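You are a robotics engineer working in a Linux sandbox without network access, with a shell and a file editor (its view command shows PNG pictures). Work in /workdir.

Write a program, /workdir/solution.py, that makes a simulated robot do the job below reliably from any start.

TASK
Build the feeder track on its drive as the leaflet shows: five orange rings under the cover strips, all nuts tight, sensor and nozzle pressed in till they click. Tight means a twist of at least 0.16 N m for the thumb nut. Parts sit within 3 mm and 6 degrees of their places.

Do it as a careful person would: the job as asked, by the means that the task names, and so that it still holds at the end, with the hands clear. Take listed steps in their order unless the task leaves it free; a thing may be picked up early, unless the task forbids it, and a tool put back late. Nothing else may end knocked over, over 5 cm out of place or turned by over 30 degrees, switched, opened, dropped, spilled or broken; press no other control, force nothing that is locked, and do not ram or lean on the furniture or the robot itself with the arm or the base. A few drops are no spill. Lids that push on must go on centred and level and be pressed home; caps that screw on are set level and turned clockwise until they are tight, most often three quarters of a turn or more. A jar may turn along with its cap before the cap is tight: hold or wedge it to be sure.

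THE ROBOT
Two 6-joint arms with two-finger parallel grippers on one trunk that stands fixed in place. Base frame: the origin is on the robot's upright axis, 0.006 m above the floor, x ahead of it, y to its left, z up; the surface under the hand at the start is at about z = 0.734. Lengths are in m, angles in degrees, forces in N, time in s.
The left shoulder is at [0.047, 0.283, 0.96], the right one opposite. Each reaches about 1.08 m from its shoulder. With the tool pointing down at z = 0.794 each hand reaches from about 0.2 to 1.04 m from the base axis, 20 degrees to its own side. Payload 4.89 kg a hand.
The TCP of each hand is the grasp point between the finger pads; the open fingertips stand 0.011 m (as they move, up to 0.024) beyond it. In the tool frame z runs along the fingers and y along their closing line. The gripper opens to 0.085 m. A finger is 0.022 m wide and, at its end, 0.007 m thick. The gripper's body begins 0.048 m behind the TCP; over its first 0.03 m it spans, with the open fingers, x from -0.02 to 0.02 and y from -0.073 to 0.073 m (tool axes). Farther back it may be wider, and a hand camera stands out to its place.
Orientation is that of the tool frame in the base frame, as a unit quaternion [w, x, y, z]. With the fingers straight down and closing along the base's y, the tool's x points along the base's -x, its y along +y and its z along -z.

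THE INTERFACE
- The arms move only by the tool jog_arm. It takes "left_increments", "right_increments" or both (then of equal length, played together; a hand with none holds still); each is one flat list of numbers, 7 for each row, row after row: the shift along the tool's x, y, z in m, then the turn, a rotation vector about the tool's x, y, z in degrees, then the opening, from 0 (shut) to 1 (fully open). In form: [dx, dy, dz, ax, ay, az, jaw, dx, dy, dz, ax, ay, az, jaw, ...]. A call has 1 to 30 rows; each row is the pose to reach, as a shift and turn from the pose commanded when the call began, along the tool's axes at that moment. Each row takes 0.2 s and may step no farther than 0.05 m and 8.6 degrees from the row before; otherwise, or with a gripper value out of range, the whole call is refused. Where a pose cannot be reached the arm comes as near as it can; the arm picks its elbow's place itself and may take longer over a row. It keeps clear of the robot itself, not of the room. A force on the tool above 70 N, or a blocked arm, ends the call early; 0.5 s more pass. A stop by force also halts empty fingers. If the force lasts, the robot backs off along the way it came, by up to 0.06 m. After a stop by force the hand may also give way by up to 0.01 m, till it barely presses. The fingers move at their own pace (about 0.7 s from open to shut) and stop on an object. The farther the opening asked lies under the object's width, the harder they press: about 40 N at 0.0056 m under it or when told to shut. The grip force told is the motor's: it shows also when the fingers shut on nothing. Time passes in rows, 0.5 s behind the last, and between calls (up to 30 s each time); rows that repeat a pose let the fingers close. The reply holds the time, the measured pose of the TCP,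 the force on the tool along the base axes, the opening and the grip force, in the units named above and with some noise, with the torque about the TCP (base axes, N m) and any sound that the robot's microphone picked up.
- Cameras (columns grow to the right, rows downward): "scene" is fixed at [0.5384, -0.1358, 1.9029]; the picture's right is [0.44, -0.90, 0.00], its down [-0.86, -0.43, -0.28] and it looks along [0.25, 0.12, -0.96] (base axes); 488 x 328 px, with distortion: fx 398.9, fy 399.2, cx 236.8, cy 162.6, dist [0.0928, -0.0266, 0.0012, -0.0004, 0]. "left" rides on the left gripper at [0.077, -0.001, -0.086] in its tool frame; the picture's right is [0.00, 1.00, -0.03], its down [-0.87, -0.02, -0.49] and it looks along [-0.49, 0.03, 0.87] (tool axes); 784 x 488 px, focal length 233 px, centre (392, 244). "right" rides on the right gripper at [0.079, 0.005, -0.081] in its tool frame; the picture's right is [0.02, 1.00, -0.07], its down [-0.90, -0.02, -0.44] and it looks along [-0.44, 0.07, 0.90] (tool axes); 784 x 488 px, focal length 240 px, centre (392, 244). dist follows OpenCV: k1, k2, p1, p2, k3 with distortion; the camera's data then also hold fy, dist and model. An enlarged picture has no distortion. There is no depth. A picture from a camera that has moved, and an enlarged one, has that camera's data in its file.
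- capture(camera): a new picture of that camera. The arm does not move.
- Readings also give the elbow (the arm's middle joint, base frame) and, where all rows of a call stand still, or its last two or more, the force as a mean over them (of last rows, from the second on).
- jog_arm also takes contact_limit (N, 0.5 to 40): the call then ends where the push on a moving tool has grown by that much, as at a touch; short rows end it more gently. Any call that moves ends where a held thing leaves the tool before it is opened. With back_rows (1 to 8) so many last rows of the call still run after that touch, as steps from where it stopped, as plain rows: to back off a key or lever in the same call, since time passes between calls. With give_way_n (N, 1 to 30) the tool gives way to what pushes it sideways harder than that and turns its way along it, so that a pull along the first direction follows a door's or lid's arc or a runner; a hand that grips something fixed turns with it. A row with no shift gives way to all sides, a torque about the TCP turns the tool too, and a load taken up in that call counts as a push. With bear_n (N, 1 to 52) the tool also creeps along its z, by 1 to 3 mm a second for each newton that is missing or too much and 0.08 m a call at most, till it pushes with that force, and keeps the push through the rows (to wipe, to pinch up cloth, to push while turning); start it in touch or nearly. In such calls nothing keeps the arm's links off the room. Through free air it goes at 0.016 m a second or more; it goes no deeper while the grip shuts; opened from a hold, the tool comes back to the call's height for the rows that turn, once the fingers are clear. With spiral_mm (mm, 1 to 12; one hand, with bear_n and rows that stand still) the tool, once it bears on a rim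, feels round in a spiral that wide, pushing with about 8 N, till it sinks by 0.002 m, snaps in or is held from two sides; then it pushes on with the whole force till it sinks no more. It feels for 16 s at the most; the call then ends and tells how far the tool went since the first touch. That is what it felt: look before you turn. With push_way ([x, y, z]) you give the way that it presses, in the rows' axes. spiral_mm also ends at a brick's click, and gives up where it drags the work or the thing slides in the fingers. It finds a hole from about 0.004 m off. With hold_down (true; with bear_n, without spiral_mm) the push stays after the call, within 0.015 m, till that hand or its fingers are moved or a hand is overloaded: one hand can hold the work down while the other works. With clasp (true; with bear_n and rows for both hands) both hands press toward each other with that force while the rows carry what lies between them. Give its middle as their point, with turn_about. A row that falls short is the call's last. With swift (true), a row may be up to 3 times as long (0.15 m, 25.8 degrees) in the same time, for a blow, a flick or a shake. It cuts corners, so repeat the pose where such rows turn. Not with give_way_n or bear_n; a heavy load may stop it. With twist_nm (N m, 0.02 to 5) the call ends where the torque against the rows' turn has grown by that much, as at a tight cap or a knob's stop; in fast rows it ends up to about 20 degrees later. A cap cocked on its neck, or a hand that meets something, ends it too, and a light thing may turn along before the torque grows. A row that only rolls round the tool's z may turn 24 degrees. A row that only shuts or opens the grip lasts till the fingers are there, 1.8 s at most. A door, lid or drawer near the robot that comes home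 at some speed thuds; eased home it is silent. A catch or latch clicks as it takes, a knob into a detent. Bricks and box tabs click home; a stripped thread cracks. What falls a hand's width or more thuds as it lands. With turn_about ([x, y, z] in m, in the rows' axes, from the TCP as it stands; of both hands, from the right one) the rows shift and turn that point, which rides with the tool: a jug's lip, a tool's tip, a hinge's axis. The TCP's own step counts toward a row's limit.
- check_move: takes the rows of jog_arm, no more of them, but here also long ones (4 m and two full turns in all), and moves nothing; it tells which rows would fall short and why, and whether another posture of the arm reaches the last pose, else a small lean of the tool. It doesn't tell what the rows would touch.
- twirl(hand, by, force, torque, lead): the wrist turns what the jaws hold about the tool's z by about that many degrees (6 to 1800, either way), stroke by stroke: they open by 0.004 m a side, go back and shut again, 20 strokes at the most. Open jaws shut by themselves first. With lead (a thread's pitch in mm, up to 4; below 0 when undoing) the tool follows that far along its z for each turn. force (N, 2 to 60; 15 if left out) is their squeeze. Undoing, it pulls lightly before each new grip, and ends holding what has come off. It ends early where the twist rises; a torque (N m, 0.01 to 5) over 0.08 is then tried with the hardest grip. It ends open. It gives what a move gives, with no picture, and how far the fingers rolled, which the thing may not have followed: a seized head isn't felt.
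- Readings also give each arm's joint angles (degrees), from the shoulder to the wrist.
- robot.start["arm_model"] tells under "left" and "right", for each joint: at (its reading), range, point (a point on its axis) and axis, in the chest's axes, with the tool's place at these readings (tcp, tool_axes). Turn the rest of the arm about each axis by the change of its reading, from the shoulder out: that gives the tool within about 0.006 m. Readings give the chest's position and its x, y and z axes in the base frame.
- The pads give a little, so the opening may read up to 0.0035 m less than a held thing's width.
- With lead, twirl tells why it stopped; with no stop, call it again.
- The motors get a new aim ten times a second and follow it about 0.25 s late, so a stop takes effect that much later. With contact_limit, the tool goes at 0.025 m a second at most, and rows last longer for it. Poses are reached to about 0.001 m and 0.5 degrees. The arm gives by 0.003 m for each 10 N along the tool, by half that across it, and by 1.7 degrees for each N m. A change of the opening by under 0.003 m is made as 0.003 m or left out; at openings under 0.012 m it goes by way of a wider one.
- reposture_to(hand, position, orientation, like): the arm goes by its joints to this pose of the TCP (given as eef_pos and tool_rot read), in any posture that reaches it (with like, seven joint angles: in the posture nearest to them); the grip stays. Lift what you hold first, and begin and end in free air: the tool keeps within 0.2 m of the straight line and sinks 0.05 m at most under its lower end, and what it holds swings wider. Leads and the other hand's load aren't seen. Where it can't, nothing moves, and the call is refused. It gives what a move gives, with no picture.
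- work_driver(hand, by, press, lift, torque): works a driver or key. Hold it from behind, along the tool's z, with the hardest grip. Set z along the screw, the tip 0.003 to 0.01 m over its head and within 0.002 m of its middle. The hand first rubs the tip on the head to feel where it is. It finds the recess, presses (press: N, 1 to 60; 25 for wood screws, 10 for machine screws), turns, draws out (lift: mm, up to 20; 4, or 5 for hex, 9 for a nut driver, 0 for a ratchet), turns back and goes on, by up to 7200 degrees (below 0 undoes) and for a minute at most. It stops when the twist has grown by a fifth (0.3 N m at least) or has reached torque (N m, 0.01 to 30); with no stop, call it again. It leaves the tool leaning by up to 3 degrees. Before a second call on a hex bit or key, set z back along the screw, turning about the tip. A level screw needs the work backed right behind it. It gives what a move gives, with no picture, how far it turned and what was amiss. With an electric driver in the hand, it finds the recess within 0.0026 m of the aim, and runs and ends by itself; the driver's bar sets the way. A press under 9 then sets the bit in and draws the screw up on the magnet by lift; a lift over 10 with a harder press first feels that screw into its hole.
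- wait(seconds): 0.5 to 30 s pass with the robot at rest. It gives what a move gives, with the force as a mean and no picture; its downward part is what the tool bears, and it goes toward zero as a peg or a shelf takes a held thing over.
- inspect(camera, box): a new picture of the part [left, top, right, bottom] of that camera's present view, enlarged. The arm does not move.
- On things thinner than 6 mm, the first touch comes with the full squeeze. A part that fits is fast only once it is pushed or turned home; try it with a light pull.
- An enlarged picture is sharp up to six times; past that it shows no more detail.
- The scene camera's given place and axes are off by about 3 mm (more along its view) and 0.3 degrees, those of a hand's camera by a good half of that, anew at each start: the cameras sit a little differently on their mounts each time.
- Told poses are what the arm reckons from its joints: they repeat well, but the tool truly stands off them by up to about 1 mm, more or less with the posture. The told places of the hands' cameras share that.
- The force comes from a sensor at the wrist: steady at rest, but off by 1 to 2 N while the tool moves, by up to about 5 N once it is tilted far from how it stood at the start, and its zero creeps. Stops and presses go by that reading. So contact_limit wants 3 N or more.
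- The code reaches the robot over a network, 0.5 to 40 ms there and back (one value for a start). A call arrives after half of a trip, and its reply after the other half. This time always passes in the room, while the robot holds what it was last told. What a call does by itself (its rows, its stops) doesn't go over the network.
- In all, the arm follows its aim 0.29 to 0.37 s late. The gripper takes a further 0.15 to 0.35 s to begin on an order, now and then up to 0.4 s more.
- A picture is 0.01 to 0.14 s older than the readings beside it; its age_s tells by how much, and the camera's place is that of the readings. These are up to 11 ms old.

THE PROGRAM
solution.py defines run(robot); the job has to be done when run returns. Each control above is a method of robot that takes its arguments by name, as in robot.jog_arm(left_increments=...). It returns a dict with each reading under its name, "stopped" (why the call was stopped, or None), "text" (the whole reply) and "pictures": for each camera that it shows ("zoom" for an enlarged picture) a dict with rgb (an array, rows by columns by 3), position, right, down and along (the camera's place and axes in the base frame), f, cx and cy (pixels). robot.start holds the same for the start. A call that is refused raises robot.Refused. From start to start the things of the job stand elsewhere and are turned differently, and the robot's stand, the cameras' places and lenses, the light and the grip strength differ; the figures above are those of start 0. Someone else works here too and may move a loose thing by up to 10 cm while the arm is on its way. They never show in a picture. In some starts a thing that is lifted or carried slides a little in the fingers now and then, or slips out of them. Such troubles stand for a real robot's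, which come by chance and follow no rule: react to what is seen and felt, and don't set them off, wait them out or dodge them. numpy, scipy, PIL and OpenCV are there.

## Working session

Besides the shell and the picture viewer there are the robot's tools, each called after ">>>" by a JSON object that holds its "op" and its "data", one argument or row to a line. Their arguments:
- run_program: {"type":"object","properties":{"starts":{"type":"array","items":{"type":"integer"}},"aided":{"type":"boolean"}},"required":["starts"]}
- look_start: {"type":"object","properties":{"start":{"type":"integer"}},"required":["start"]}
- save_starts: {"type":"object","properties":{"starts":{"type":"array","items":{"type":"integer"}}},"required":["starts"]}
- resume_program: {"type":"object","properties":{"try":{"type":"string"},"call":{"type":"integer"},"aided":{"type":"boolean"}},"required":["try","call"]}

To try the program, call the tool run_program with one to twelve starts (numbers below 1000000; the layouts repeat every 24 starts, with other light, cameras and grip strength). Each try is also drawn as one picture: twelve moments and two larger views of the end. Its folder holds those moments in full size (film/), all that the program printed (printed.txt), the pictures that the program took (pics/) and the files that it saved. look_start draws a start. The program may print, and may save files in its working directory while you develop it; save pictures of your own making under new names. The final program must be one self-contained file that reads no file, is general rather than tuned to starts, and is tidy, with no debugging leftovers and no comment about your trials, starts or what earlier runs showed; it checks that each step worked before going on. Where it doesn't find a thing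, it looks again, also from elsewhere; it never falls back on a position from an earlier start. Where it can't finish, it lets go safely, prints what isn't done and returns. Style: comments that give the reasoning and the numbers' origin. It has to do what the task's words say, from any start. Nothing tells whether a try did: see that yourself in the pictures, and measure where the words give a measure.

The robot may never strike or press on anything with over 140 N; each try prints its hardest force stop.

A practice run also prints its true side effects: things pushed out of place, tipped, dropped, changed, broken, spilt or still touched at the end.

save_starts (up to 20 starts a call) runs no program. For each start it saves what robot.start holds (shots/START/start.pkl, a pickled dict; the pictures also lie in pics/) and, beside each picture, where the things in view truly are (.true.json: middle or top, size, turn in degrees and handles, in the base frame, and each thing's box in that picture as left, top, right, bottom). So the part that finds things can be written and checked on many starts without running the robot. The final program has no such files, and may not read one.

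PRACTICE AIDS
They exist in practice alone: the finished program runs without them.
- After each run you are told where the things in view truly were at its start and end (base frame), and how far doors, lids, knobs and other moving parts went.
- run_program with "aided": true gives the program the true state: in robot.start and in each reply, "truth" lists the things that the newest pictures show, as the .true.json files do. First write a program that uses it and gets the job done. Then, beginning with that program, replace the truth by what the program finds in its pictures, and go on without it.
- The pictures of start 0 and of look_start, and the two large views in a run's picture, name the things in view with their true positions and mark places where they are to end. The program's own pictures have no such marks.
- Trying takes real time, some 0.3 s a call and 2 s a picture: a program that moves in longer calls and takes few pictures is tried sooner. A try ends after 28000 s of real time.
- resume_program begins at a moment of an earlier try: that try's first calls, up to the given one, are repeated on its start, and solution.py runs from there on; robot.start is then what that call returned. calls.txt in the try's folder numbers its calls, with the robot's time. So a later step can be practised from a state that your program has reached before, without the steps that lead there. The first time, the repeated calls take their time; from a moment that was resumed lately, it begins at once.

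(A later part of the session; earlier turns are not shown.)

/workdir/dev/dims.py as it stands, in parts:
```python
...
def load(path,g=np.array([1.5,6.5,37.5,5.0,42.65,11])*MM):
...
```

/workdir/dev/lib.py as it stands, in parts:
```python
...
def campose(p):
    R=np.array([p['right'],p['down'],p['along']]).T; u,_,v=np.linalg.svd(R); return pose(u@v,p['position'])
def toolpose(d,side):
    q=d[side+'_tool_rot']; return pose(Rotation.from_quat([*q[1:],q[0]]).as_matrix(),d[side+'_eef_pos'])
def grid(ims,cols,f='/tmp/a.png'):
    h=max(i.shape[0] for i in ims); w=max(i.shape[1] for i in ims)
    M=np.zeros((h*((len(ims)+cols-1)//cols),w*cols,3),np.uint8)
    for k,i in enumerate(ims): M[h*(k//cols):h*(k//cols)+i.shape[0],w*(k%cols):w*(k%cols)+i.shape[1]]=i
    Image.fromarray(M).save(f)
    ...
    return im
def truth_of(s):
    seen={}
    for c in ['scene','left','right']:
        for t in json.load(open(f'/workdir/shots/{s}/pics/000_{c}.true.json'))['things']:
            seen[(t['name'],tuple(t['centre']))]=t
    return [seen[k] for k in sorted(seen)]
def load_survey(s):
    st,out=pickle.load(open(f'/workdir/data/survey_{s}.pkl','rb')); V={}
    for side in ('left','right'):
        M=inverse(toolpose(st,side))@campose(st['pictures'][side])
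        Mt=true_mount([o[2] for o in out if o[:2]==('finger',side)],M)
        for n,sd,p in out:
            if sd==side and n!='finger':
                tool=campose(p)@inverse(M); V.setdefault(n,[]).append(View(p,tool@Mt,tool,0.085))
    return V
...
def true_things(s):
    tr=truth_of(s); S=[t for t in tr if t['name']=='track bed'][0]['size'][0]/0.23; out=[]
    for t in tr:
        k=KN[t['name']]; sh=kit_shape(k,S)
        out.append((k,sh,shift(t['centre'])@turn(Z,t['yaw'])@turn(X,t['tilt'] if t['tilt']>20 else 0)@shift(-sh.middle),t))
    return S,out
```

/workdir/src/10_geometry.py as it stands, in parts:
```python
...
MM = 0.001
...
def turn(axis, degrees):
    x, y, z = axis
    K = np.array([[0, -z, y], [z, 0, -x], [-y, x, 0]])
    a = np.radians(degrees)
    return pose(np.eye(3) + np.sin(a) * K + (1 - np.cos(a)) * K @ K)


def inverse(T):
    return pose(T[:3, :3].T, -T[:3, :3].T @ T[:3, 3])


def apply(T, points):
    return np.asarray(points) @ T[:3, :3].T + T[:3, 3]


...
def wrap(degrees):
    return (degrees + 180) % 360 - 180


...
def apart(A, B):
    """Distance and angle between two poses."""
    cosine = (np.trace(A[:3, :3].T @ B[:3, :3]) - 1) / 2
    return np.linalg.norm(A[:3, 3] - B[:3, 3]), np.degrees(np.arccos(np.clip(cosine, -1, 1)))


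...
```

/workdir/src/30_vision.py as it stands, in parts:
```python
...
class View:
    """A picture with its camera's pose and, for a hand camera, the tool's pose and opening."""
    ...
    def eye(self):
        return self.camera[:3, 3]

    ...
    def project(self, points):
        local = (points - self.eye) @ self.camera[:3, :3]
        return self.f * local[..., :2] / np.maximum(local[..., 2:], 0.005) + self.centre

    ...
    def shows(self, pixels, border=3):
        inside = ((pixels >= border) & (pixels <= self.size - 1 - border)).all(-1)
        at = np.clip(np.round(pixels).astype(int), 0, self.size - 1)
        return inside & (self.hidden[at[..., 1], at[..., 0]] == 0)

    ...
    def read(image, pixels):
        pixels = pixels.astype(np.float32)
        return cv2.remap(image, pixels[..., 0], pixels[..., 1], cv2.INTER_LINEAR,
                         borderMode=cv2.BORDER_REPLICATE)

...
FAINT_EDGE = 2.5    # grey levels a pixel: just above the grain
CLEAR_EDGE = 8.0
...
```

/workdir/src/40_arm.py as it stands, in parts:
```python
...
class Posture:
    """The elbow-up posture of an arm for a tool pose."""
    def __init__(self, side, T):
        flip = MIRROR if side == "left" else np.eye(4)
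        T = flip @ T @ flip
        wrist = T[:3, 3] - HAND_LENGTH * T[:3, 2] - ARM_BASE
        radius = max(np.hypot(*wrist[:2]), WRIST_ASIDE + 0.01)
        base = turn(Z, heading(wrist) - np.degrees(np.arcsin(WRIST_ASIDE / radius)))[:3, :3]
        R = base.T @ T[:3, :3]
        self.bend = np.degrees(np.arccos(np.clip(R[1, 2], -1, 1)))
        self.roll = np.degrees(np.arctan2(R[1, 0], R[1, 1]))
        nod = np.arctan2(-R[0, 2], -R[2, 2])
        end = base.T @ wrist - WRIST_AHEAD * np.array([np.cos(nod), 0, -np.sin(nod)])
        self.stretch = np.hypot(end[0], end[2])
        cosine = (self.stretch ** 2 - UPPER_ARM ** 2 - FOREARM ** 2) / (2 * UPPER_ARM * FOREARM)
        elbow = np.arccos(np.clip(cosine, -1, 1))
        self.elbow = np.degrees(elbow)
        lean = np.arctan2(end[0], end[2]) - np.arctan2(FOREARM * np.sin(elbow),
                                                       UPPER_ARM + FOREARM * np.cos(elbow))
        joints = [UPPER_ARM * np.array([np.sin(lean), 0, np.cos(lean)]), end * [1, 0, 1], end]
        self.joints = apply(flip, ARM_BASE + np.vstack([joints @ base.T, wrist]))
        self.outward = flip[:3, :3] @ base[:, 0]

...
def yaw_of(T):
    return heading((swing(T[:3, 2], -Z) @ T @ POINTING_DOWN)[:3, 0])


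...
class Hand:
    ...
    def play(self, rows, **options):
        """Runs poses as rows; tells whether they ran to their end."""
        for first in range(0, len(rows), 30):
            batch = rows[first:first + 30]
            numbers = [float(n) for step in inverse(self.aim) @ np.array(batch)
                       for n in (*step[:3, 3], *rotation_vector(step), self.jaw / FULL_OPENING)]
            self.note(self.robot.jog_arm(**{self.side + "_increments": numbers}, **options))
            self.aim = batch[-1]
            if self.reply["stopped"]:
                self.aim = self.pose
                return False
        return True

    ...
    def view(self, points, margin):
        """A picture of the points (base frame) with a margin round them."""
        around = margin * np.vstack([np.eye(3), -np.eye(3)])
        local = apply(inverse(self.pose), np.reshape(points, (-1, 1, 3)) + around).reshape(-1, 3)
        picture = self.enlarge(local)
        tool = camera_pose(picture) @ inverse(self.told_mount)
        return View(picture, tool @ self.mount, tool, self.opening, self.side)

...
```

>>> {"op": "run_program", "data": {
  "starts": [24,25,26,27,28,29,30,31,32,33,34,35],
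  "aided": true
}}

```text
start 24: the program ran to its end; ended at 69 s after 39 calls; force stops 0; side effects: none; picture: runs/008_start24/film.png
truly, at the start (base frame, m): track bed middle [0.96, 0.258, 0.752], turned -88.0 degrees; guide rail middle [0.886, 0.256, 0.753], turned -88.0 degrees; cover strip middle [0.789, 0.252, 0.757], turned -88.0 degrees; guide rail middle [0.838, 0.254, 0.753], turned -88.0 degrees; cover strip middle [0.649, 0.276, 0.742], turned -113.0 degrees; stop block middle [0.771, -0.056, 0.747], turned 13.0 degrees; air block middle [0.925, -0.053, 0.747], turned 100.0 degrees; trial ring middle [0.837, -0.163, 0.752], turned -94.0 degrees; trial ring middle [0.834, -0.212, 0.752], turned -94.0 degrees; trial ring middle [0.831, -0.262, 0.752], turned -94.0 degrees; trial ring middle [0.828, -0.312, 0.752], turned -94.0 degrees; trial ring middle [0.825, -0.362, 0.752], turned -94.0 degrees; queue sensor middle [0.79, -0.458, 0.741], turned -179.0 degrees; blast nozzle middle [0.628, -0.247, 0.741], turned -134.0 degrees; thumb nut middle [0.685, 0.121, 0.741], turned -43.0 degrees; thumb nut middle [0.63, -0.17, 0.741], turned 157.0 degrees
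truly, at the end (base frame, m): track bed middle [0.96, 0.258, 0.752], turned -88.0 degrees; guide rail middle [0.886, 0.256, 0.753], turned -88.0 degrees; cover strip middle [0.789, 0.252, 0.757], turned -88.0 degrees; guide rail middle [0.838, 0.254, 0.753], turned -88.0 degrees; cover strip middle [0.649, 0.276, 0.742], turned -113.0 degrees; stop block middle [0.771, -0.056, 0.747], turned 13.0 degrees; air block middle [0.925, -0.053, 0.747], turned 100.0 degrees; trial ring middle [0.837, -0.163, 0.752], turned -94.0 degrees; trial ring middle [0.834, -0.212, 0.752], turned -94.0 degrees; trial ring middle [0.831, -0.262, 0.752], turned -94.0 degrees; trial ring middle [0.828, -0.312, 0.752], turned -94.0 degrees; trial ring middle [0.825, -0.362, 0.752], turned -94.0 degrees; queue sensor middle [0.79, -0.458, 0.741], turned -179.0 degrees; blast nozzle middle [0.628, -0.247, 0.741], turned -134.0 degrees; thumb nut middle [0.685, 0.121, 0.741], turned -43.0 degrees; thumb nut middle [0.63, -0.17, 0.741], turned 157.0 degrees
off 0.011994197456653623 18.62509137025649
off 0.04460221917510358 18.681634361130445
off 0.11253006285528697 15.233159073585629
off 0.18464899133220306 15.23512169787909
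(488, 784, 3) 362.5 450.6 270.5

start 25: the program ran to its end; ended at 70 s after 39 calls; force stops 0; side effects: none; picture: runs/008_start25/film.png
truly, at the start (base frame, m): track bed middle [0.888, 0.224, 0.753], turned -106.0 degrees; guide rail middle [0.815, 0.231, 0.754], turned -103.0 degrees; cover strip middle [0.68, 0.066, 0.743], turned -163.0 degrees; guide rail middle [0.744, 0.223, 0.754], turned -77.0 degrees; cover strip middle [0.6, 0.273, 0.745], turned -120.0 degrees; stop block middle [0.709, -0.266, 0.749], turned 140.0 degrees; air block middle [0.821, -0.383, 0.749], turned 35.0 degrees; trial ring middle [0.785, -0.245, 0.752], turned 88.0 degrees; trial ring middle [0.784, -0.293, 0.752], turned 71.0 degrees; trial ring middle [0.777, -0.344, 0.752], turned -92.0 degrees; trial ring middle [0.771, -0.39, 0.752], turned 78.0 degrees; trial ring middle [0.766, -0.436, 0.752], turned -78.0 degrees; queue sensor middle [0.946, -0.061, 0.742], turned -48.0 degrees; blast nozzle middle [0.67, -0.211, 0.742], turned 96.0 degrees; thumb nut middle [0.916, -0.153, 0.742], turned -147.0 degrees; thumb nut middle [0.966, -0.335, 0.742], turned 32.0 degrees
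truly, at the end (base frame, m): track bed middle [0.888, 0.224, 0.753], turned -106.0 degrees; guide rail middle [0.815, 0.231, 0.754], turned -103.0 degrees; cover strip middle [0.68, 0.066, 0.743], turned -163.0 degrees; guide rail middle [0.744, 0.223, 0.754], turned -77.0 degrees; cover strip middle [0.6, 0.273, 0.745], turned -120.0 degrees; stop block middle [0.709, -0.266, 0.749], turned 140.0 degrees; air block middle [0.821, -0.383, 0.749], turned 35.0 degrees; trial ring middle [0.785, -0.245, 0.752], turned 88.0 degrees; trial ring middle [0.784, -0.293, 0.752], turned 71.0 degrees; trial ring middle [0.777, -0.344, 0.752], turned -92.0 degrees; trial ring middle [0.771, -0.39, 0.752], turned 78.0 degrees; trial ring middle [0.766, -0.436, 0.752], turned -78.0 degrees; queue sensor middle [0.946, -0.061, 0.742], turned -48.0 degrees; blast nozzle middle [0.67, -0.211, 0.742], turned 96.0 degrees; thumb nut middle [0.916, -0.153, 0.742], turned -147.0 degrees; thumb nut middle [0.966, -0.335, 0.742], turned 32.0 degrees
off 0.013445533658910802 19.003826447255673
off 0.044341497220909284 18.691200178702246
off 0.11257826981036136 14.975429508115894
off 0.18308096569550866 15.040105292296706
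(488, 784, 3) 317.1 450.6 270.5

start 26: the program ran to its end; ended at 69 s after 39 calls; force stops 0; side effects: none; picture: runs/008_start26/film.png
truly, at the start (base frame, m): track bed middle [0.814, 0.281, 0.75], turned 95.0 degrees; guide rail middle [0.751, 0.3, 0.75], turned 91.0 degrees; cover strip middle [0.621, 0.361, 0.751], turned 124.0 degrees; guide rail middle [0.709, 0.315, 0.75], turned 95.0 degrees; cover strip middle [0.655, 0.037, 0.741], turned 103.0 degrees; stop block middle [0.756, -0.168, 0.747], turned -75.0 degrees; air block middle [1.015, -0.341, 0.747], turned -143.0 degrees; trial ring middle [0.793, -0.252, 0.749], turned -75.0 degrees; trial ring middle [0.806, -0.299, 0.749], turned 105.0 degrees; trial ring middle [0.818, -0.345, 0.749], turned 105.0 degrees; trial ring middle [0.839, -0.388, 0.749], turned 118.0 degrees; trial ring middle [0.844, -0.438, 0.749], turned 105.0 degrees; queue sensor middle [0.761, -0.466, 0.74], turned 176.0 degrees; blast nozzle middle [0.899, -0.4, 0.74], turned 164.0 degrees; thumb nut middle [0.981, -0.094, 0.74], turned -158.0 degrees; thumb nut middle [0.71, -0.457, 0.74], turned -52.0 degrees
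truly, at the end (base frame, m): track bed middle [0.814, 0.281, 0.75], turned 95.0 degrees; guide rail middle [0.751, 0.3, 0.75], turned 91.0 degrees; cover strip middle [0.621, 0.361, 0.751], turned 124.0 degrees; guide rail middle [0.709, 0.315, 0.75], turned 95.0 degrees; cover strip middle [0.655, 0.037, 0.741], turned 103.0 degrees; stop block middle [0.756, -0.168, 0.747], turned -75.0 degrees; air block middle [1.015, -0.341, 0.747], turned -143.0 degrees; trial ring middle [0.793, -0.252, 0.749], turned -75.0 degrees; trial ring middle [0.806, -0.299, 0.749], turned 105.0 degrees; trial ring middle [0.818, -0.345, 0.749], turned 105.0 degrees; trial ring middle [0.839, -0.388, 0.749], turned 118.0 degrees; trial ring middle [0.844, -0.438, 0.749], turned 105.0 degrees; queue sensor middle [0.761, -0.466, 0.74], turned 176.0 degrees; blast nozzle middle [0.899, -0.4, 0.74], turned 164.0 degrees; thumb nut middle [0.981, -0.094, 0.74], turned -158.0 degrees; thumb nut middle [0.71, -0.457, 0.74], turned -52.0 degrees
off 0.012165845557779687 18.90644249108805
off 0.04555042661569241 18.78627456584645
off 0.11490400427093163 15.01583909435815
off 0.18227986723716913 14.847836860743056
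(488, 784, 3) 310.1 450.6 270.5

start 27: the program ran to its end; ended at 69 s after 39 calls; force stops 0; side effects: none; picture: runs/008_start27/film.png
truly, at the start (base frame, m): track bed middle [0.992, 0.073, 0.765], turned -96.0 degrees; guide rail middle [0.921, 0.08, 0.766], turned -96.0 degrees; cover strip middle [0.925, -0.169, 0.755], turned 84.0 degrees; guide rail middle [0.875, 0.085, 0.766], turned -96.0 degrees; cover strip middle [0.762, -0.154, 0.755], turned 116.0 degrees; stop block middle [0.729, -0.648, 0.761], turned 123.0 degrees; air block middle [0.962, -0.269, 0.761], turned -16.0 degrees; trial ring middle [0.833, -0.348, 0.763], turned -102.0 degrees; trial ring middle [0.823, -0.393, 0.763], turned -102.0 degrees; trial ring middle [0.813, -0.439, 0.763], turned -102.0 degrees; trial ring middle [0.804, -0.484, 0.763], turned -102.0 degrees; trial ring middle [0.794, -0.529, 0.763], turned -102.0 degrees; queue sensor middle [0.636, -0.364, 0.754], turned 171.0 degrees; blast nozzle middle [0.758, -0.358, 0.754], turned 118.0 degrees; thumb nut middle [1.01, -0.243, 0.755], turned -54.0 degrees; thumb nut middle [0.666, -0.317, 0.755], turned 99.0 degrees
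truly, at the end (base frame, m): track bed middle [0.992, 0.073, 0.765], turned -96.0 degrees; guide rail middle [0.921, 0.08, 0.766], turned -96.0 degrees; cover strip middle [0.925, -0.169, 0.755], turned 84.0 degrees; guide rail middle [0.875, 0.085, 0.766], turned -96.0 degrees; cover strip middle [0.762, -0.154, 0.755], turned 116.0 degrees; stop block middle [0.729, -0.648, 0.761], turned 123.0 degrees; air block middle [0.962, -0.269, 0.761], turned -16.0 degrees; trial ring middle [0.833, -0.348, 0.763], turned -102.0 degrees; trial ring middle [0.823, -0.393, 0.763], turned -102.0 degrees; trial ring middle [0.813, -0.439, 0.763], turned -102.0 degrees; trial ring middle [0.804, -0.484, 0.763], turned -102.0 degrees; trial ring middle [0.794, -0.529, 0.763], turned -102.0 degrees; queue sensor middle [0.636, -0.364, 0.754], turned 171.0 degrees; blast nozzle middle [0.758, -0.358, 0.754], turned 118.0 degrees; thumb nut middle [1.01, -0.243, 0.755], turned -54.0 degrees; thumb nut middle [0.666, -0.317, 0.755], turned 99.0 degrees
off 0.011985992981790594 18.31213400414787
off 0.044331783667065354 18.33217406796811
off 0.11174818682001701 15.266113009310253
off 0.1838600282823866 15.23812131925901
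(488, 784, 3) 334.2 450.6 270.5

start 28: the program ran to its end; ended at 70 s after 39 calls; force stops 0; side effects: none; picture: runs/008_start28/film.png
truly, at the start (base frame, m): track bed middle [1.008, 0.333, 0.754], turned 93.0 degrees; guide rail middle [0.946, 0.292, 0.755], turned 99.0 degrees; cover strip middle [0.68, 0.098, 0.746], turned 81.0 degrees; guide rail middle [0.9, 0.298, 0.755], turned 102.0 degrees; cover strip middle [0.743, 0.295, 0.754], turned 166.0 degrees; stop block middle [0.655, -0.369, 0.753], turned -103.0 degrees; air block middle [0.932, -0.107, 0.753], turned 124.0 degrees; trial ring middle [0.772, -0.278, 0.754], turned 92.0 degrees; trial ring middle [0.768, -0.333, 0.754], turned 92.0 degrees; trial ring middle [0.778, -0.38, 0.754], turned 85.0 degrees; trial ring middle [0.763, -0.424, 0.754], turned 91.0 degrees; trial ring middle [0.782, -0.476, 0.754], turned 82.0 degrees; queue sensor middle [0.607, -0.516, 0.745], turned -139.0 degrees; blast nozzle middle [0.597, -0.365, 0.745], turned 117.0 degrees; thumb nut middle [0.647, -0.232, 0.746], turned -98.0 degrees; thumb nut middle [0.73, 0.071, 0.746], turned -17.0 degrees
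truly, at the end (base frame, m): track bed middle [1.008, 0.333, 0.754], turned 93.0 degrees; guide rail middle [0.946, 0.292, 0.755], turned 99.0 degrees; cover strip middle [0.68, 0.098, 0.746], turned 81.0 degrees; guide rail middle [0.9, 0.298, 0.755], turned 102.0 degrees; cover strip middle [0.743, 0.295, 0.754], turned 166.0 degrees; stop block middle [0.655, -0.369, 0.753], turned -103.0 degrees; air block middle [0.932, -0.107, 0.753], turned 124.0 degrees; trial ring middle [0.772, -0.278, 0.754], turned 92.0 degrees; trial ring middle [0.768, -0.333, 0.754], turned 92.0 degrees; trial ring middle [0.778, -0.38, 0.754], turned 85.0 degrees; trial ring middle [0.763, -0.424, 0.754], turned 91.0 degrees; trial ring middle [0.782, -0.476, 0.754], turned 82.0 degrees; queue sensor middle [0.607, -0.516, 0.745], turned -139.0 degrees; blast nozzle middle [0.597, -0.365, 0.745], turned 117.0 degrees; thumb nut middle [0.647, -0.232, 0.746], turned -98.0 degrees; thumb nut middle [0.73, 0.071, 0.746], turned -17.0 degrees
off 0.012289151323109704 18.55181960597753
off 0.044869064990233694 18.681634361130445
off 0.11403708698741236 15.116274303750995
off 0.18338541381473067 14.888640285882854
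(488, 784, 3) 390.4 450.6 270.5

start 29: the program ran to its end; ended at 69 s after 39 calls; force stops 0; side effects: none; picture: runs/008_start29/film.png
truly, at the start (base frame, m): track bed middle [0.874, 0.381, 0.766], turned 107.0 degrees; guide rail middle [0.808, 0.373, 0.767], turned -69.0 degrees; cover strip middle [0.702, 0.355, 0.771], turned -69.0 degrees; guide rail middle [0.757, 0.362, 0.767], turned 98.0 degrees; cover strip middle [0.662, 0.277, 0.769], turned -33.0 degrees; stop block middle [0.693, -0.039, 0.762], turned 171.0 degrees; air block middle [0.857, -0.153, 0.762], turned -19.0 degrees; trial ring middle [0.785, -0.176, 0.765], turned -78.0 degrees; trial ring middle [0.773, -0.227, 0.765], turned -70.0 degrees; trial ring middle [0.771, -0.278, 0.765], turned -95.0 degrees; trial ring middle [0.772, -0.331, 0.765], turned 103.0 degrees; trial ring middle [0.771, -0.384, 0.765], turned 111.0 degrees; queue sensor middle [0.988, -0.061, 0.756], turned 57.0 degrees; blast nozzle middle [0.696, -0.202, 0.756], turned 3.0 degrees; thumb nut middle [0.842, -0.319, 0.756], turned 50.0 degrees; thumb nut middle [0.977, -0.271, 0.756], turned -94.0 degrees
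truly, at the end (base frame, m): track bed middle [0.874, 0.381, 0.766], turned 107.0 degrees; guide rail middle [0.808, 0.373, 0.767], turned -69.0 degrees; cover strip middle [0.702, 0.355, 0.771], turned -69.0 degrees; guide rail middle [0.757, 0.362, 0.767], turned 98.0 degrees; cover strip middle [0.662, 0.277, 0.769], turned -33.0 degrees; stop block middle [0.693, -0.039, 0.762], turned 171.0 degrees; air block middle [0.857, -0.153, 0.762], turned -19.0 degrees; trial ring middle [0.785, -0.176, 0.765], turned -78.0 degrees; trial ring middle [0.773, -0.227, 0.765], turned -70.0 degrees; trial ring middle [0.771, -0.278, 0.765], turned -95.0 degrees; trial ring middle [0.772, -0.331, 0.765], turned 103.0 degrees; trial ring middle [0.771, -0.384, 0.765], turned 111.0 degrees; queue sensor middle [0.988, -0.061, 0.756], turned 57.0 degrees; blast nozzle middle [0.696, -0.202, 0.756], turned 3.0 degrees; thumb nut middle [0.842, -0.319, 0.756], turned 50.0 degrees; thumb nut middle [0.977, -0.271, 0.756], turned -94.0 degrees
off 0.01196398336135224 18.543747312647838
off 0.04557739436202402 18.69279129140174
off 0.1130447433873796 15.393436640815953
off 0.18483425007286933 15.174138140665173
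(488, 784, 3) 364.8 450.6 270.5

start 30: the program ran to its end; ended at 69 s after 39 calls; force stops 0; side effects: none; picture: runs/008_start30/film.png
truly, at the start (base frame, m): track bed middle [0.903, 0.412, 0.76], turned -78.0 degrees; guide rail middle [0.819, 0.381, 0.761], turned -76.0 degrees; cover strip middle [0.654, 0.478, 0.76], turned -38.0 degrees; guide rail middle [0.753, 0.406, 0.761], turned -99.0 degrees; cover strip middle [0.653, 0.271, 0.755], turned 41.0 degrees; stop block middle [0.754, -0.121, 0.758], turned 6.0 degrees; air block middle [1.028, -0.31, 0.758], turned -164.0 degrees; trial ring middle [0.901, -0.065, 0.761], turned 107.0 degrees; trial ring middle [0.902, -0.117, 0.761], turned -98.0 degrees; trial ring middle [0.906, -0.171, 0.761], turned -105.0 degrees; trial ring middle [0.914, -0.225, 0.761], turned 103.0 degrees; trial ring middle [0.913, -0.279, 0.761], turned 89.0 degrees; queue sensor middle [0.754, -0.049, 0.751], turned -69.0 degrees; blast nozzle middle [0.967, 0.102, 0.751], turned 82.0 degrees; thumb nut middle [0.745, 0.004, 0.752], turned 77.0 degrees; thumb nut middle [0.823, -0.285, 0.752], turned 55.0 degrees
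truly, at the end (base frame, m): track bed middle [0.903, 0.412, 0.76], turned -78.0 degrees; guide rail middle [0.819, 0.381, 0.761], turned -76.0 degrees; cover strip middle [0.654, 0.478, 0.76], turned -38.0 degrees; guide rail middle [0.753, 0.406, 0.761], turned -99.0 degrees; cover strip middle [0.653, 0.271, 0.755], turned 41.0 degrees; stop block middle [0.754, -0.121, 0.758], turned 6.0 degrees; air block middle [1.028, -0.31, 0.758], turned -164.0 degrees; trial ring middle [0.901, -0.065, 0.761], turned 107.0 degrees; trial ring middle [0.902, -0.117, 0.761], turned -98.0 degrees; trial ring middle [0.906, -0.171, 0.761], turned -105.0 degrees; trial ring middle [0.914, -0.225, 0.761], turned 103.0 degrees; trial ring middle [0.913, -0.279, 0.761], turned 89.0 degrees; queue sensor middle [0.754, -0.049, 0.751], turned -69.0 degrees; blast nozzle middle [0.967, 0.102, 0.751], turned 82.0 degrees; thumb nut middle [0.745, 0.004, 0.752], turned 77.0 degrees; thumb nut middle [0.823, -0.285, 0.752], turned 55.0 degrees
off 0.012278788559929326 18.768366667585447
off 0.045505964325985346 18.79738294227686
off 0.11402751767189914 14.85209660459555
off 0.18245739228652805 14.710527503047782
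(488, 784, 3) 320.8 450.6 270.5

start 31: the program ran to its end; ended at 71 s after 39 calls; force stops 0; side effects: none; picture: runs/008_start31/film.png
truly, at the start (base frame, m): track bed middle [0.961, 0.266, 0.757], turned 99.0 degrees; guide rail middle [0.88, 0.262, 0.758], turned 83.0 degrees; cover strip middle [0.761, 0.026, 0.748], turned 77.0 degrees; guide rail middle [0.812, 0.279, 0.758], turned 73.0 degrees; cover strip middle [0.75, 0.358, 0.757], turned 112.0 degrees; stop block middle [0.845, -0.555, 0.754], turned 96.0 degrees; air block middle [0.764, -0.12, 0.754], turned -33.0 degrees; trial ring middle [0.858, -0.241, 0.757], turned 90.0 degrees; trial ring middle [0.854, -0.287, 0.757], turned 107.0 degrees; trial ring middle [0.846, -0.336, 0.757], turned 80.0 degrees; trial ring middle [0.841, -0.391, 0.757], turned 75.0 degrees; trial ring middle [0.84, -0.436, 0.757], turned 90.0 degrees; queue sensor middle [0.961, -0.047, 0.747], turned 60.0 degrees; blast nozzle middle [0.656, -0.175, 0.747], turned 98.0 degrees; thumb nut middle [0.722, -0.417, 0.748], turned 49.0 degrees; thumb nut middle [0.779, -0.344, 0.748], turned -26.0 degrees
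truly, at the end (base frame, m): track bed middle [0.961, 0.266, 0.757], turned 99.0 degrees; guide rail middle [0.88, 0.262, 0.758], turned 83.0 degrees; cover strip middle [0.761, 0.026, 0.748], turned 77.0 degrees; guide rail middle [0.812, 0.279, 0.758], turned 73.0 degrees; cover strip middle [0.75, 0.358, 0.757], turned 112.0 degrees; stop block middle [0.845, -0.555, 0.754], turned 96.0 degrees; air block middle [0.764, -0.12, 0.754], turned -33.0 degrees; trial ring middle [0.858, -0.241, 0.757], turned 90.0 degrees; trial ring middle [0.854, -0.287, 0.757], turned 107.0 degrees; trial ring middle [0.846, -0.336, 0.757], turned 80.0 degrees; trial ring middle [0.841, -0.391, 0.757], turned 75.0 degrees; trial ring middle [0.84, -0.436, 0.757], turned 90.0 degrees; queue sensor middle [0.961, -0.047, 0.747], turned 60.0 degrees; blast nozzle middle [0.656, -0.175, 0.747], turned 98.0 degrees; thumb nut middle [0.722, -0.417, 0.748], turned 49.0 degrees; thumb nut middle [0.779, -0.344, 0.748], turned -26.0 degrees
off 0.012829835386920885 19.006532379582545
off 0.0456103081492289 19.230006001486267
off 0.11490478173093606 14.880968310865333
off 0.18121523114793636 14.694546617872145
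(488, 784, 3) 393.3 450.6 270.5

start 32: the program ran to its end; ended at 69 s after 39 calls; force stops 0; side effects: none; picture: runs/008_start32/film.png
truly, at the start (base frame, m): track bed middle [0.829, 0.608, 0.752], turned 102.0 degrees; guide rail middle [0.757, 0.585, 0.752], turned 111.0 degrees; cover strip middle [0.714, 0.389, 0.736], turned 18.0 degrees; guide rail middle [0.699, 0.589, 0.752], turned 111.0 degrees; cover strip middle [0.532, 0.551, 0.743], turned -82.0 degrees; stop block middle [0.963, -0.168, 0.749], turned 35.0 degrees; air block middle [0.902, -0.033, 0.749], turned 76.0 degrees; trial ring middle [0.804, 0.062, 0.751], turned 105.0 degrees; trial ring middle [0.825, 0.009, 0.751], turned 132.0 degrees; trial ring middle [0.848, -0.029, 0.751], turned 117.0 degrees; trial ring middle [0.871, -0.072, 0.751], turned -69.0 degrees; trial ring middle [0.889, -0.12, 0.751], turned -75.0 degrees; queue sensor middle [0.921, 0.193, 0.742], turned 120.0 degrees; blast nozzle middle [0.907, 0.311, 0.742], turned -24.0 degrees; thumb nut middle [0.761, -0.109, 0.742], turned 154.0 degrees; thumb nut middle [0.63, 0.225, 0.742], turned -5.0 degrees
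truly, at the end (base frame, m): track bed middle [0.829, 0.608, 0.752], turned 102.0 degrees; guide rail middle [0.757, 0.585, 0.752], turned 111.0 degrees; cover strip middle [0.714, 0.389, 0.736], turned 18.0 degrees; guide rail middle [0.699, 0.589, 0.752], turned 111.0 degrees; cover strip middle [0.532, 0.551, 0.743], turned -82.0 degrees; stop block middle [0.963, -0.168, 0.749], turned 35.0 degrees; air block middle [0.902, -0.033, 0.749], turned 76.0 degrees; trial ring middle [0.804, 0.062, 0.751], turned 105.0 degrees; trial ring middle [0.825, 0.009, 0.751], turned 132.0 degrees; trial ring middle [0.848, -0.029, 0.751], turned 117.0 degrees; trial ring middle [0.871, -0.072, 0.751], turned -69.0 degrees; trial ring middle [0.889, -0.12, 0.751], turned -75.0 degrees; queue sensor middle [0.921, 0.193, 0.742], turned 120.0 degrees; blast nozzle middle [0.907, 0.311, 0.742], turned -24.0 degrees; thumb nut middle [0.761, -0.109, 0.742], turned 154.0 degrees; thumb nut middle [0.63, 0.225, 0.742], turned -5.0 degrees
off 0.011322948708270641 19.10763899609962
off 0.04704692522735016 19.27869959642064
off 0.11717744528175303 14.75373719352121
off 0.18236682812397653 14.644266109046615
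(488, 784, 3) 336.3 450.6 270.5

start 33: the program ran to its end; ended at 69 s after 39 calls; force stops 0; side effects: none; picture: runs/008_start33/film.png
truly, at the start (base frame, m): track bed middle [0.902, 0.236, 0.754], turned 66.0 degrees; guide rail middle [0.832, 0.234, 0.754], turned 71.0 degrees; cover strip middle [0.718, 0.071, 0.745], turned 5.0 degrees; guide rail middle [0.784, 0.241, 0.754], turned -98.0 degrees; cover strip middle [0.743, 0.264, 0.759], turned -108.0 degrees; stop block middle [0.746, -0.468, 0.751], turned 138.0 degrees; air block middle [0.629, -0.2, 0.751], turned 18.0 degrees; trial ring middle [0.845, -0.256, 0.752], turned 80.0 degrees; trial ring middle [0.836, -0.304, 0.752], turned 80.0 degrees; trial ring middle [0.837, -0.353, 0.752], turned 94.0 degrees; trial ring middle [0.819, -0.4, 0.752], turned 80.0 degrees; trial ring middle [0.802, -0.447, 0.752], turned 87.0 degrees; queue sensor middle [0.678, -0.169, 0.744], turned -175.0 degrees; blast nozzle middle [0.71, -0.382, 0.744], turned -65.0 degrees; thumb nut middle [0.961, 0.003, 0.744], turned 158.0 degrees; thumb nut middle [0.968, -0.11, 0.744], turned 38.0 degrees
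truly, at the end (base frame, m): track bed middle [0.902, 0.236, 0.754], turned 66.0 degrees; guide rail middle [0.832, 0.234, 0.754], turned 71.0 degrees; cover strip middle [0.718, 0.071, 0.745], turned 5.0 degrees; guide rail middle [0.784, 0.241, 0.754], turned -98.0 degrees; cover strip middle [0.743, 0.264, 0.759], turned -108.0 degrees; stop block middle [0.746, -0.468, 0.751], turned 138.0 degrees; air block middle [0.629, -0.2, 0.751], turned 18.0 degrees; trial ring middle [0.845, -0.256, 0.752], turned 80.0 degrees; trial ring middle [0.836, -0.304, 0.752], turned 80.0 degrees; trial ring middle [0.837, -0.353, 0.752], turned 94.0 degrees; trial ring middle [0.819, -0.4, 0.752], turned 80.0 degrees; trial ring middle [0.802, -0.447, 0.752], turned 87.0 degrees; queue sensor middle [0.678, -0.169, 0.744], turned -175.0 degrees; blast nozzle middle [0.71, -0.382, 0.744], turned -65.0 degrees; thumb nut middle [0.961, 0.003, 0.744], turned 158.0 degrees; thumb nut middle [0.968, -0.11, 0.744], turned 38.0 degrees
off 0.01254156539954304 18.784993254047254
off 0.04477165391866411 18.57779294684317
off 0.11253239845730023 15.231417470344086
off 0.18369349471334037 15.037933225953724
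(488, 784, 3) 309.7 450.6 270.5

start 34: the program ran to its end; ended at 71 s after 39 calls; force stops 0; side effects: none; picture: runs/008_start34/film.png
truly, at the start (base frame, m): track bed middle [0.93, 0.378, 0.754], turned -91.0 degrees; guide rail middle [0.872, 0.388, 0.754], turned 88.0 degrees; cover strip middle [0.663, 0.242, 0.749], turned 75.0 degrees; guide rail middle [0.808, 0.407, 0.754], turned 88.0 degrees; cover strip middle [0.737, 0.257, 0.75], turned -86.0 degrees; stop block middle [0.743, 0.128, 0.752], turned -34.0 degrees; air block middle [1.02, 0.166, 0.752], turned -88.0 degrees; trial ring middle [0.879, -0.051, 0.753], turned 94.0 degrees; trial ring middle [0.864, -0.1, 0.753], turned 93.0 degrees; trial ring middle [0.881, -0.155, 0.753], turned 96.0 degrees; trial ring middle [0.877, -0.215, 0.753], turned 165.0 degrees; trial ring middle [0.879, -0.265, 0.753], turned 92.0 degrees; queue sensor middle [0.712, -0.204, 0.745], turned 146.0 degrees; blast nozzle middle [0.718, -0.327, 0.744], turned -42.0 degrees; thumb nut middle [0.805, 0.028, 0.745], turned 21.0 degrees; thumb nut middle [0.665, 0.043, 0.745], turned -99.0 degrees
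truly, at the end (base frame, m): track bed middle [0.93, 0.378, 0.754], turned -91.0 degrees; guide rail middle [0.872, 0.388, 0.754], turned 88.0 degrees; cover strip middle [0.663, 0.242, 0.749], turned 75.0 degrees; guide rail middle [0.808, 0.407, 0.754], turned 88.0 degrees; cover strip middle [0.737, 0.257, 0.75], turned -86.0 degrees; stop block middle [0.743, 0.128, 0.752], turned -34.0 degrees; air block middle [1.02, 0.166, 0.752], turned -88.0 degrees; trial ring middle [0.879, -0.051, 0.753], turned 94.0 degrees; trial ring middle [0.864, -0.1, 0.753], turned 93.0 degrees; trial ring middle [0.881, -0.155, 0.753], turned 96.0 degrees; trial ring middle [0.877, -0.215, 0.753], turned 165.0 degrees; trial ring middle [0.879, -0.265, 0.753], turned 92.0 degrees; queue sensor middle [0.712, -0.204, 0.745], turned 146.0 degrees; blast nozzle middle [0.718, -0.327, 0.744], turned -42.0 degrees; thumb nut middle [0.805, 0.028, 0.745], turned 21.0 degrees; thumb nut middle [0.665, 0.043, 0.745], turned -99.0 degrees
off 0.012330675224747359 19.1253357646648
off 0.046009269741546364 19.16571178597799
off 0.11465148849038419 14.85209660459555
off 0.1826744098115552 14.94728266234879
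(488, 784, 3) 327.3 450.6 270.5

start 35: the program ran to its end; ended at 70 s after 39 calls; force stops 0; side effects: none; picture: runs/008_start35/film.png
truly, at the start (base frame, m): track bed middle [1.01, 0.229, 0.759], turned 100.0 degrees; guide rail middle [0.939, 0.201, 0.759], turned 99.0 degrees; cover strip middle [0.675, 0.263, 0.75], turned 71.0 degrees; guide rail middle [0.903, 0.214, 0.759], turned 93.0 degrees; cover strip middle [0.82, 0.18, 0.764], turned 133.0 degrees; stop block middle [0.766, -0.011, 0.756], turned 41.0 degrees; air block middle [0.62, -0.377, 0.756], turned -47.0 degrees; trial ring middle [0.835, -0.253, 0.758], turned -114.0 degrees; trial ring middle [0.83, -0.311, 0.758], turned 83.0 degrees; trial ring middle [0.818, -0.366, 0.758], turned 100.0 degrees; trial ring middle [0.816, -0.412, 0.758], turned -83.0 degrees; trial ring middle [0.811, -0.467, 0.758], turned 88.0 degrees; queue sensor middle [0.737, -0.257, 0.749], turned -123.0 degrees; blast nozzle middle [1.015, -0.399, 0.749], turned 90.0 degrees; thumb nut middle [0.632, -0.318, 0.749], turned 8.0 degrees; thumb nut middle [0.68, -0.474, 0.749], turned -41.0 degrees
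truly, at the end (base frame, m): track bed middle [1.01, 0.229, 0.759], turned 100.0 degrees; guide rail middle [0.939, 0.201, 0.759], turned 99.0 degrees; cover strip middle [0.675, 0.263, 0.75], turned 71.0 degrees; guide rail middle [0.903, 0.214, 0.759], turned 93.0 degrees; cover strip middle [0.82, 0.18, 0.764], turned 133.0 degrees; stop block middle [0.766, -0.011, 0.756], turned 41.0 degrees; air block middle [0.62, -0.377, 0.756], turned -47.0 degrees; trial ring middle [0.835, -0.253, 0.758], turned -114.0 degrees; trial ring middle [0.83, -0.311, 0.758], turned 83.0 degrees; trial ring middle [0.818, -0.366, 0.758], turned 100.0 degrees; trial ring middle [0.816, -0.412, 0.758], turned -83.0 degrees; trial ring middle [0.811, -0.467, 0.758], turned 88.0 degrees; queue sensor middle [0.737, -0.257, 0.749], turned -123.0 degrees; blast nozzle middle [1.015, -0.399, 0.749], turned 90.0 degrees; thumb nut middle [0.632, -0.318, 0.749], turned 8.0 degrees; thumb nut middle [0.68, -0.474, 0.749], turned -41.0 degrees
off 0.012294177441880433 18.415671356752892
off 0.04392892326219684 18.475639674327354
off 0.1115961512583091 15.449807258808509
off 0.18425794419780117 15.07957970955008
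(488, 784, 3) 364.4 450.6 270.5
```

```bash
cd /workdir && for s in $(seq 24 35); do cp runs/008_start$s/survey.pkl data/survey_$s.pkl; done; cat > /tmp/v.py <<'E'
exec(open('/workdir/dev/lib.py').read())
st,out=pickle.load(open('data/survey_24.pkl','rb'))
for n,side,p in out:
    if n!='survey': continue
    M=inverse(toolpose(st,side))@campose(st['pictures'][side]); T=campose(p)@inverse(M); P=Posture(side,T)
    print(side,T[:3,3],T[:3,2],round(yaw_of(T)),'roll',round(P.roll),'elbow',round(P.elbow),'bend',round(P.bend),p['position'])
V=load_survey(24)
grid([cv2.resize(v.rgb,None,fx=0.45,fy=0.45,interpolation=cv2.INTER_AREA) for v in V['survey']],3)
E
python3 /tmp/v.py; cat runs/008_start24/calls.txt | tr '\n' ';'
```

```text
left [0.7312 0.4752 0.9905] [-0.0852 -0.0016 -0.9964] 0 roll -16 elbow 76 bend 91 [0.6599 0.4799 1.0801]
left [0.731  0.2752 0.9904] [-0.0845 -0.0017 -0.9964] 0 roll 1 elbow 73 bend 90 [0.6596 0.2799 1.0799]
left [0.7311 0.0856 0.9901] [-0.0845 -0.0022 -0.9964] 0 roll 16 elbow 58 bend 89 [0.6597 0.0903 1.0796]
left [0.8481 0.0959 0.9827] [ 0.1785 -0.0109 -0.9839] 161 roll 175 elbow 49 bend 92 [0.9052 0.0674 1.0779]
left [0.9036 0.2629 0.9922] [ 0.1794 -0.0076 -0.9838] 171 roll 173 elbow 47 bend 90 [0.9645 0.2472 1.088 ]
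left [0.9643 0.4466 1.0017] [ 0.1754 -0.0023 -0.9845] -165 roll -175 elbow 25 bend 88 [1.0257 0.4627 1.0971]
right [ 0.7319 -0.4785  0.9891] [-0.0875 -0.0022 -0.9962] 0 roll -16 elbow 76 bend 91 [ 0.6606 -0.4791  1.0801]
right [ 0.7318 -0.2791  0.9892] [-0.087  -0.0021 -0.9962] 0 roll 1 elbow 73 bend 90 [ 0.6604 -0.2797  1.0802]
right [ 0.731  -0.0889  0.9892] [-0.0867 -0.0024 -0.9962] 0 roll 16 elbow 59 bend 89 [ 0.6596 -0.0895  1.0801]
right [ 0.8599 -0.0914  0.9816] [ 0.2052 -0.0018 -0.9787] 180 roll -166 elbow 47 bend 93 [ 0.9199 -0.0905  1.0804]
right [ 0.8612 -0.2945  0.9816] [ 0.2103 -0.0047 -0.9776] -170 roll 169 elbow 64 bend 90 [ 0.9194 -0.2795  1.0804]
right [ 0.8594 -0.4811  0.9816] [ 0.2068 -0.0045 -0.9784] -180 roll 165 elbow 66 bend 87 [ 0.9192 -0.4795  1.0805]
1 2.8 s jog_arm;2 5.5 s jog_arm;3 8.3 s jog_arm;4 8.3 s inspect;5 10.7 s jog_arm;6 10.7 s inspect;7 10.7 s inspect;8 10.8 s inspect;9 13.0 s jog_arm;10 13.0 s inspect;11 13.0 s inspect;12 13.1 s inspect;13 18.3 s jog_arm;14 18.3 s inspect;15 20.5 s jog_arm;16 20.5 s inspect;17 27.1 s jog_arm;18 30.8 s jog_arm;19 30.8 s inspect;20 36.6 s jog_arm;21 39.4 s jog_arm;22 39.4 s inspect;23 41.9 s jog_arm;24 41.9 s inspect;25 41.9 s inspect;26 41.9 s inspect;27 44.1 s jog_arm;28 44.2 s inspect;29 44.2 s inspect;30 44.2 s inspect;31 50.0 s jog_arm;32 50.0 s inspect;33 56.7 s jog_arm;34 60.7 s jog_arm;35 60.7 s inspect;36 62.9 s jog_arm;37 62.9 s inspect;38 68.8 s jog_arm;39 68.8 s inspect;
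```

View /tmp/a.png

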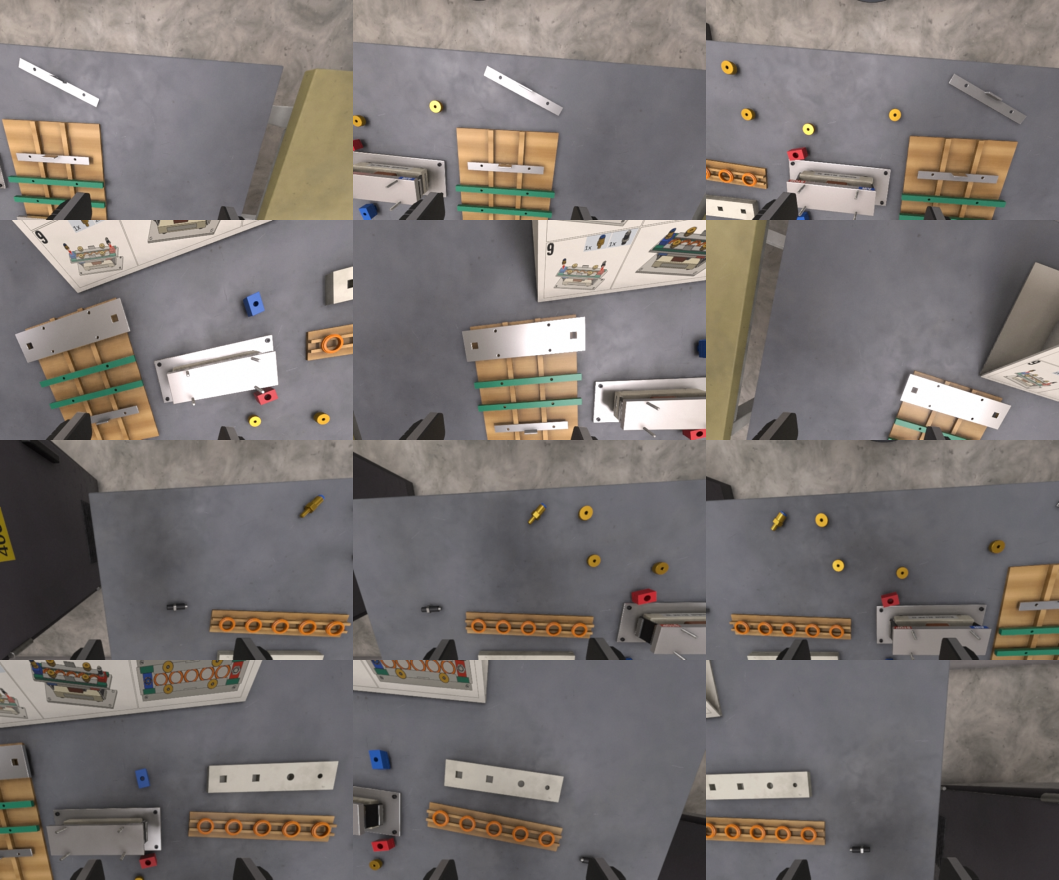

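```bash
cd /workdir && python3 - <<'E'
p='/workdir/src/40_arm.py'; s=open(p).read()
s=s.replace("self.roll = np.degrees(np.arctan2(R[1, 0], R[1, 1]))","self.roll = flip[1, 1] * np.degrees(np.arctan2(R[1, 0], R[1, 1]))")
s=s.replace("""            if self.reply["stopped"]:
                self.aim = self.pose
                return False
""","""            # After a stop, or short of a pose, the robot counts on from where it got to.
            distance, degrees = apart(self.pose, self.aim)
            if self.reply["stopped"] or distance > 0.004 or degrees > 2:
                self.aim = self.pose
                return False
""")
open(p,'w').write(s)
p='/workdir/dev/lib.py'; s=open(p).read()
s=s.replace("View(p,tool@Mt,tool,0.085)","View(p,tool@Mt,tool,0.085,side)")
s=s.replace("def truth_of(s):\n    seen={}\n    for c in ['scene','left','right']:\n        for t in json.load(open(f'/workdir/shots/{s}/pics/000_{c}.true.json'))['things']:","def truth_of(s):\n    seen={}\n    for c in ['scene','left','right']:\n        for t in json.load(open(f'/workdir/shots/{s}/pics/000_{c}.true.json'))['things']:")
open(p,'w').write(s)
E
cat > src/50_survey.py <<'E'


# ----------------------------------------------------------------------------------------------
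# Finding things: the table as a map, laid together from several pictures
# ----------------------------------------------------------------------------------------------

class Chart:
    """A level grid over the work area, onto which pictures are laid."""

    def __init__(self, low=(0.40, -0.90), high=(1.20, 0.90), cell=2 * MM):
        self.low, self.cell = np.array(low), cell
        self.cells = np.stack(np.meshgrid(*map(np.arange, low, high, [cell] * 2)), -1)

    def lay(self, view, z):
        """A view's tones at height z, and a weight that is highest straight under the camera."""
        points = np.dstack([self.cells, np.full(self.cells.shape[:2], z)])
        pixels = view.project(points)
        shown = cv2.erode(view.shows(pixels).astype(np.uint8), np.ones((3, 3), np.uint8))
        steep = (view.eye[2] - z) / np.linalg.norm(points - view.eye, axis=-1)
        blur = 0.4 * self.cell * view.f / (view.eye[2] - z)
        return view.read(cv2.GaussianBlur(view.tone, (0, 0), blur), pixels), shown * steep ** 8

    def steps(self, view, z):
        """Colour steps as complex numbers: clarity (0..1) and twice the direction."""
        tones, weight = self.lay(view, z)
        slope = (cv2.Sobel(tones, -1, 1, 0) + 1j * cv2.Sobel(tones, -1, 0, 1)) / 8
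        doubled = (slope ** 2).sum(-1)
        clarity = np.clip((np.sqrt(np.abs(doubled)) - FAINT_EDGE) / (1.5 * CLEAR_EDGE), 0, 1)
        return clarity * doubled / (np.abs(doubled) + 1e-6), weight

    def edges(self, views, z):
        """The views' mean colour steps: those that truly lie at height z add up."""
        layers = [self.steps(view, z) for view in views]
        return sum(s * w for s, w in layers) / (sum(w for _, w in layers) + 0.02)

    def rectangles(self, edges, sizes, count, headings=range(0, 180, 2)):
        """For each (length, width), the best places (score, x, y, heading) of such an outline."""
        found = [[] for _ in sizes]
        rows, columns = edges.shape
        for degrees in headings:
            R = turn(Z, -degrees)[:2, :2]
            corners = np.array([[0, 0], [columns, 0], [0, rows], [columns, rows]]) @ R.T
            turned = edges * np.exp(-2j * np.radians(degrees))
            sides, ends = (cv2.warpAffine(
                np.maximum(sign * turned.real - np.abs(turned.imag), 0).astype(np.float32),
                np.c_[R, -corners.min(0)], np.ptp(corners, axis=0).astype(int)) for sign in (-1, 1))
            for places, (length, width) in zip(found, sizes):
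                a, b = round(length / self.cell / 2), round(width / self.cell / 2)
                long = cv2.dilate(cv2.blur(sides, (2 * a + 1, 1)), np.ones((2, 1), np.uint8))
                short = cv2.dilate(cv2.blur(ends, (1, 2 * b - 1)), np.ones((1, 3), np.uint8))
                score = ((np.roll(long, b, 0) + 0.02) * (np.roll(long, -b, 0) + 0.02)
                         * (np.roll(short, a, 1) + 0.1) * (np.roll(short, -a, 1) + 0.1))
                for _ in range(3):
                    _, best, _, at = cv2.minMaxLoc(score)
                    cv2.circle(score, at, 6, 0, -1)
                    x, y = self.low + self.cell * (at + corners.min(0)) @ R
                    places.append((best ** 0.25, x, y, degrees))
        return [strongest(places, count) for places in found]


def strongest(places, count):
    kept = []
    for place in sorted(places, reverse=True):
        if len(kept) < count and all(np.hypot(place[1] - x, place[2] - y) > 0.012
                                     or abs(wrap(2 * (place[3] - a))) > 24 for _, x, y, a in kept):
            kept.append(place)
    return kept


def rough_table_height(views):
    """The views agree best at the height of the low things' edges, some 10 mm over the table."""
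    chart = Chart(cell=4 * MM)
    heights = np.arange(0.68, 0.82, 0.008)
    agreement = [np.square(np.abs(chart.edges(views, z))).sum() for z in heights]
    k = int(np.argmax(agreement[1:-1])) + 1
    a, b, c = agreement[k - 1:k + 2]
    return heights[k] + 0.004 * (a - c) / (a - 2 * b + c) - 0.010
E
cat > /tmp/v.py <<'E'
exec(open('/workdir/dev/lib.py').read())
ims=[]
for s in [24,25,30,32]:
    V=load_survey(s)['survey']; S,tr=true_things(s)
    tz=np.median([apply(T,sh.corners)[:,2].min() for k,sh,T,t in tr if k in('stop','air','nut')])
    t0=time.time(); z=rough_table_height(V); print(s,round(tz,4),round(z,4),time.time()-t0)
    ch=Chart(); E=ch.edges(V,z+0.011)
    im=np.repeat((255*np.abs(E).clip(0,1)).astype(np.uint8)[...,None],3,2)
    ims.append(np.ascontiguousarray(im.transpose(1,0,2)[::-1,::-1]))
grid(ims,2)
E
python3 /tmp/v.py
```

```text
24 0.7333 0.7361 3.4715259075164795
25 0.7343 0.7374 3.369459867477417
30 0.7438 0.745 3.2608115673065186
32 0.7342 0.7358 3.2656338214874268
```

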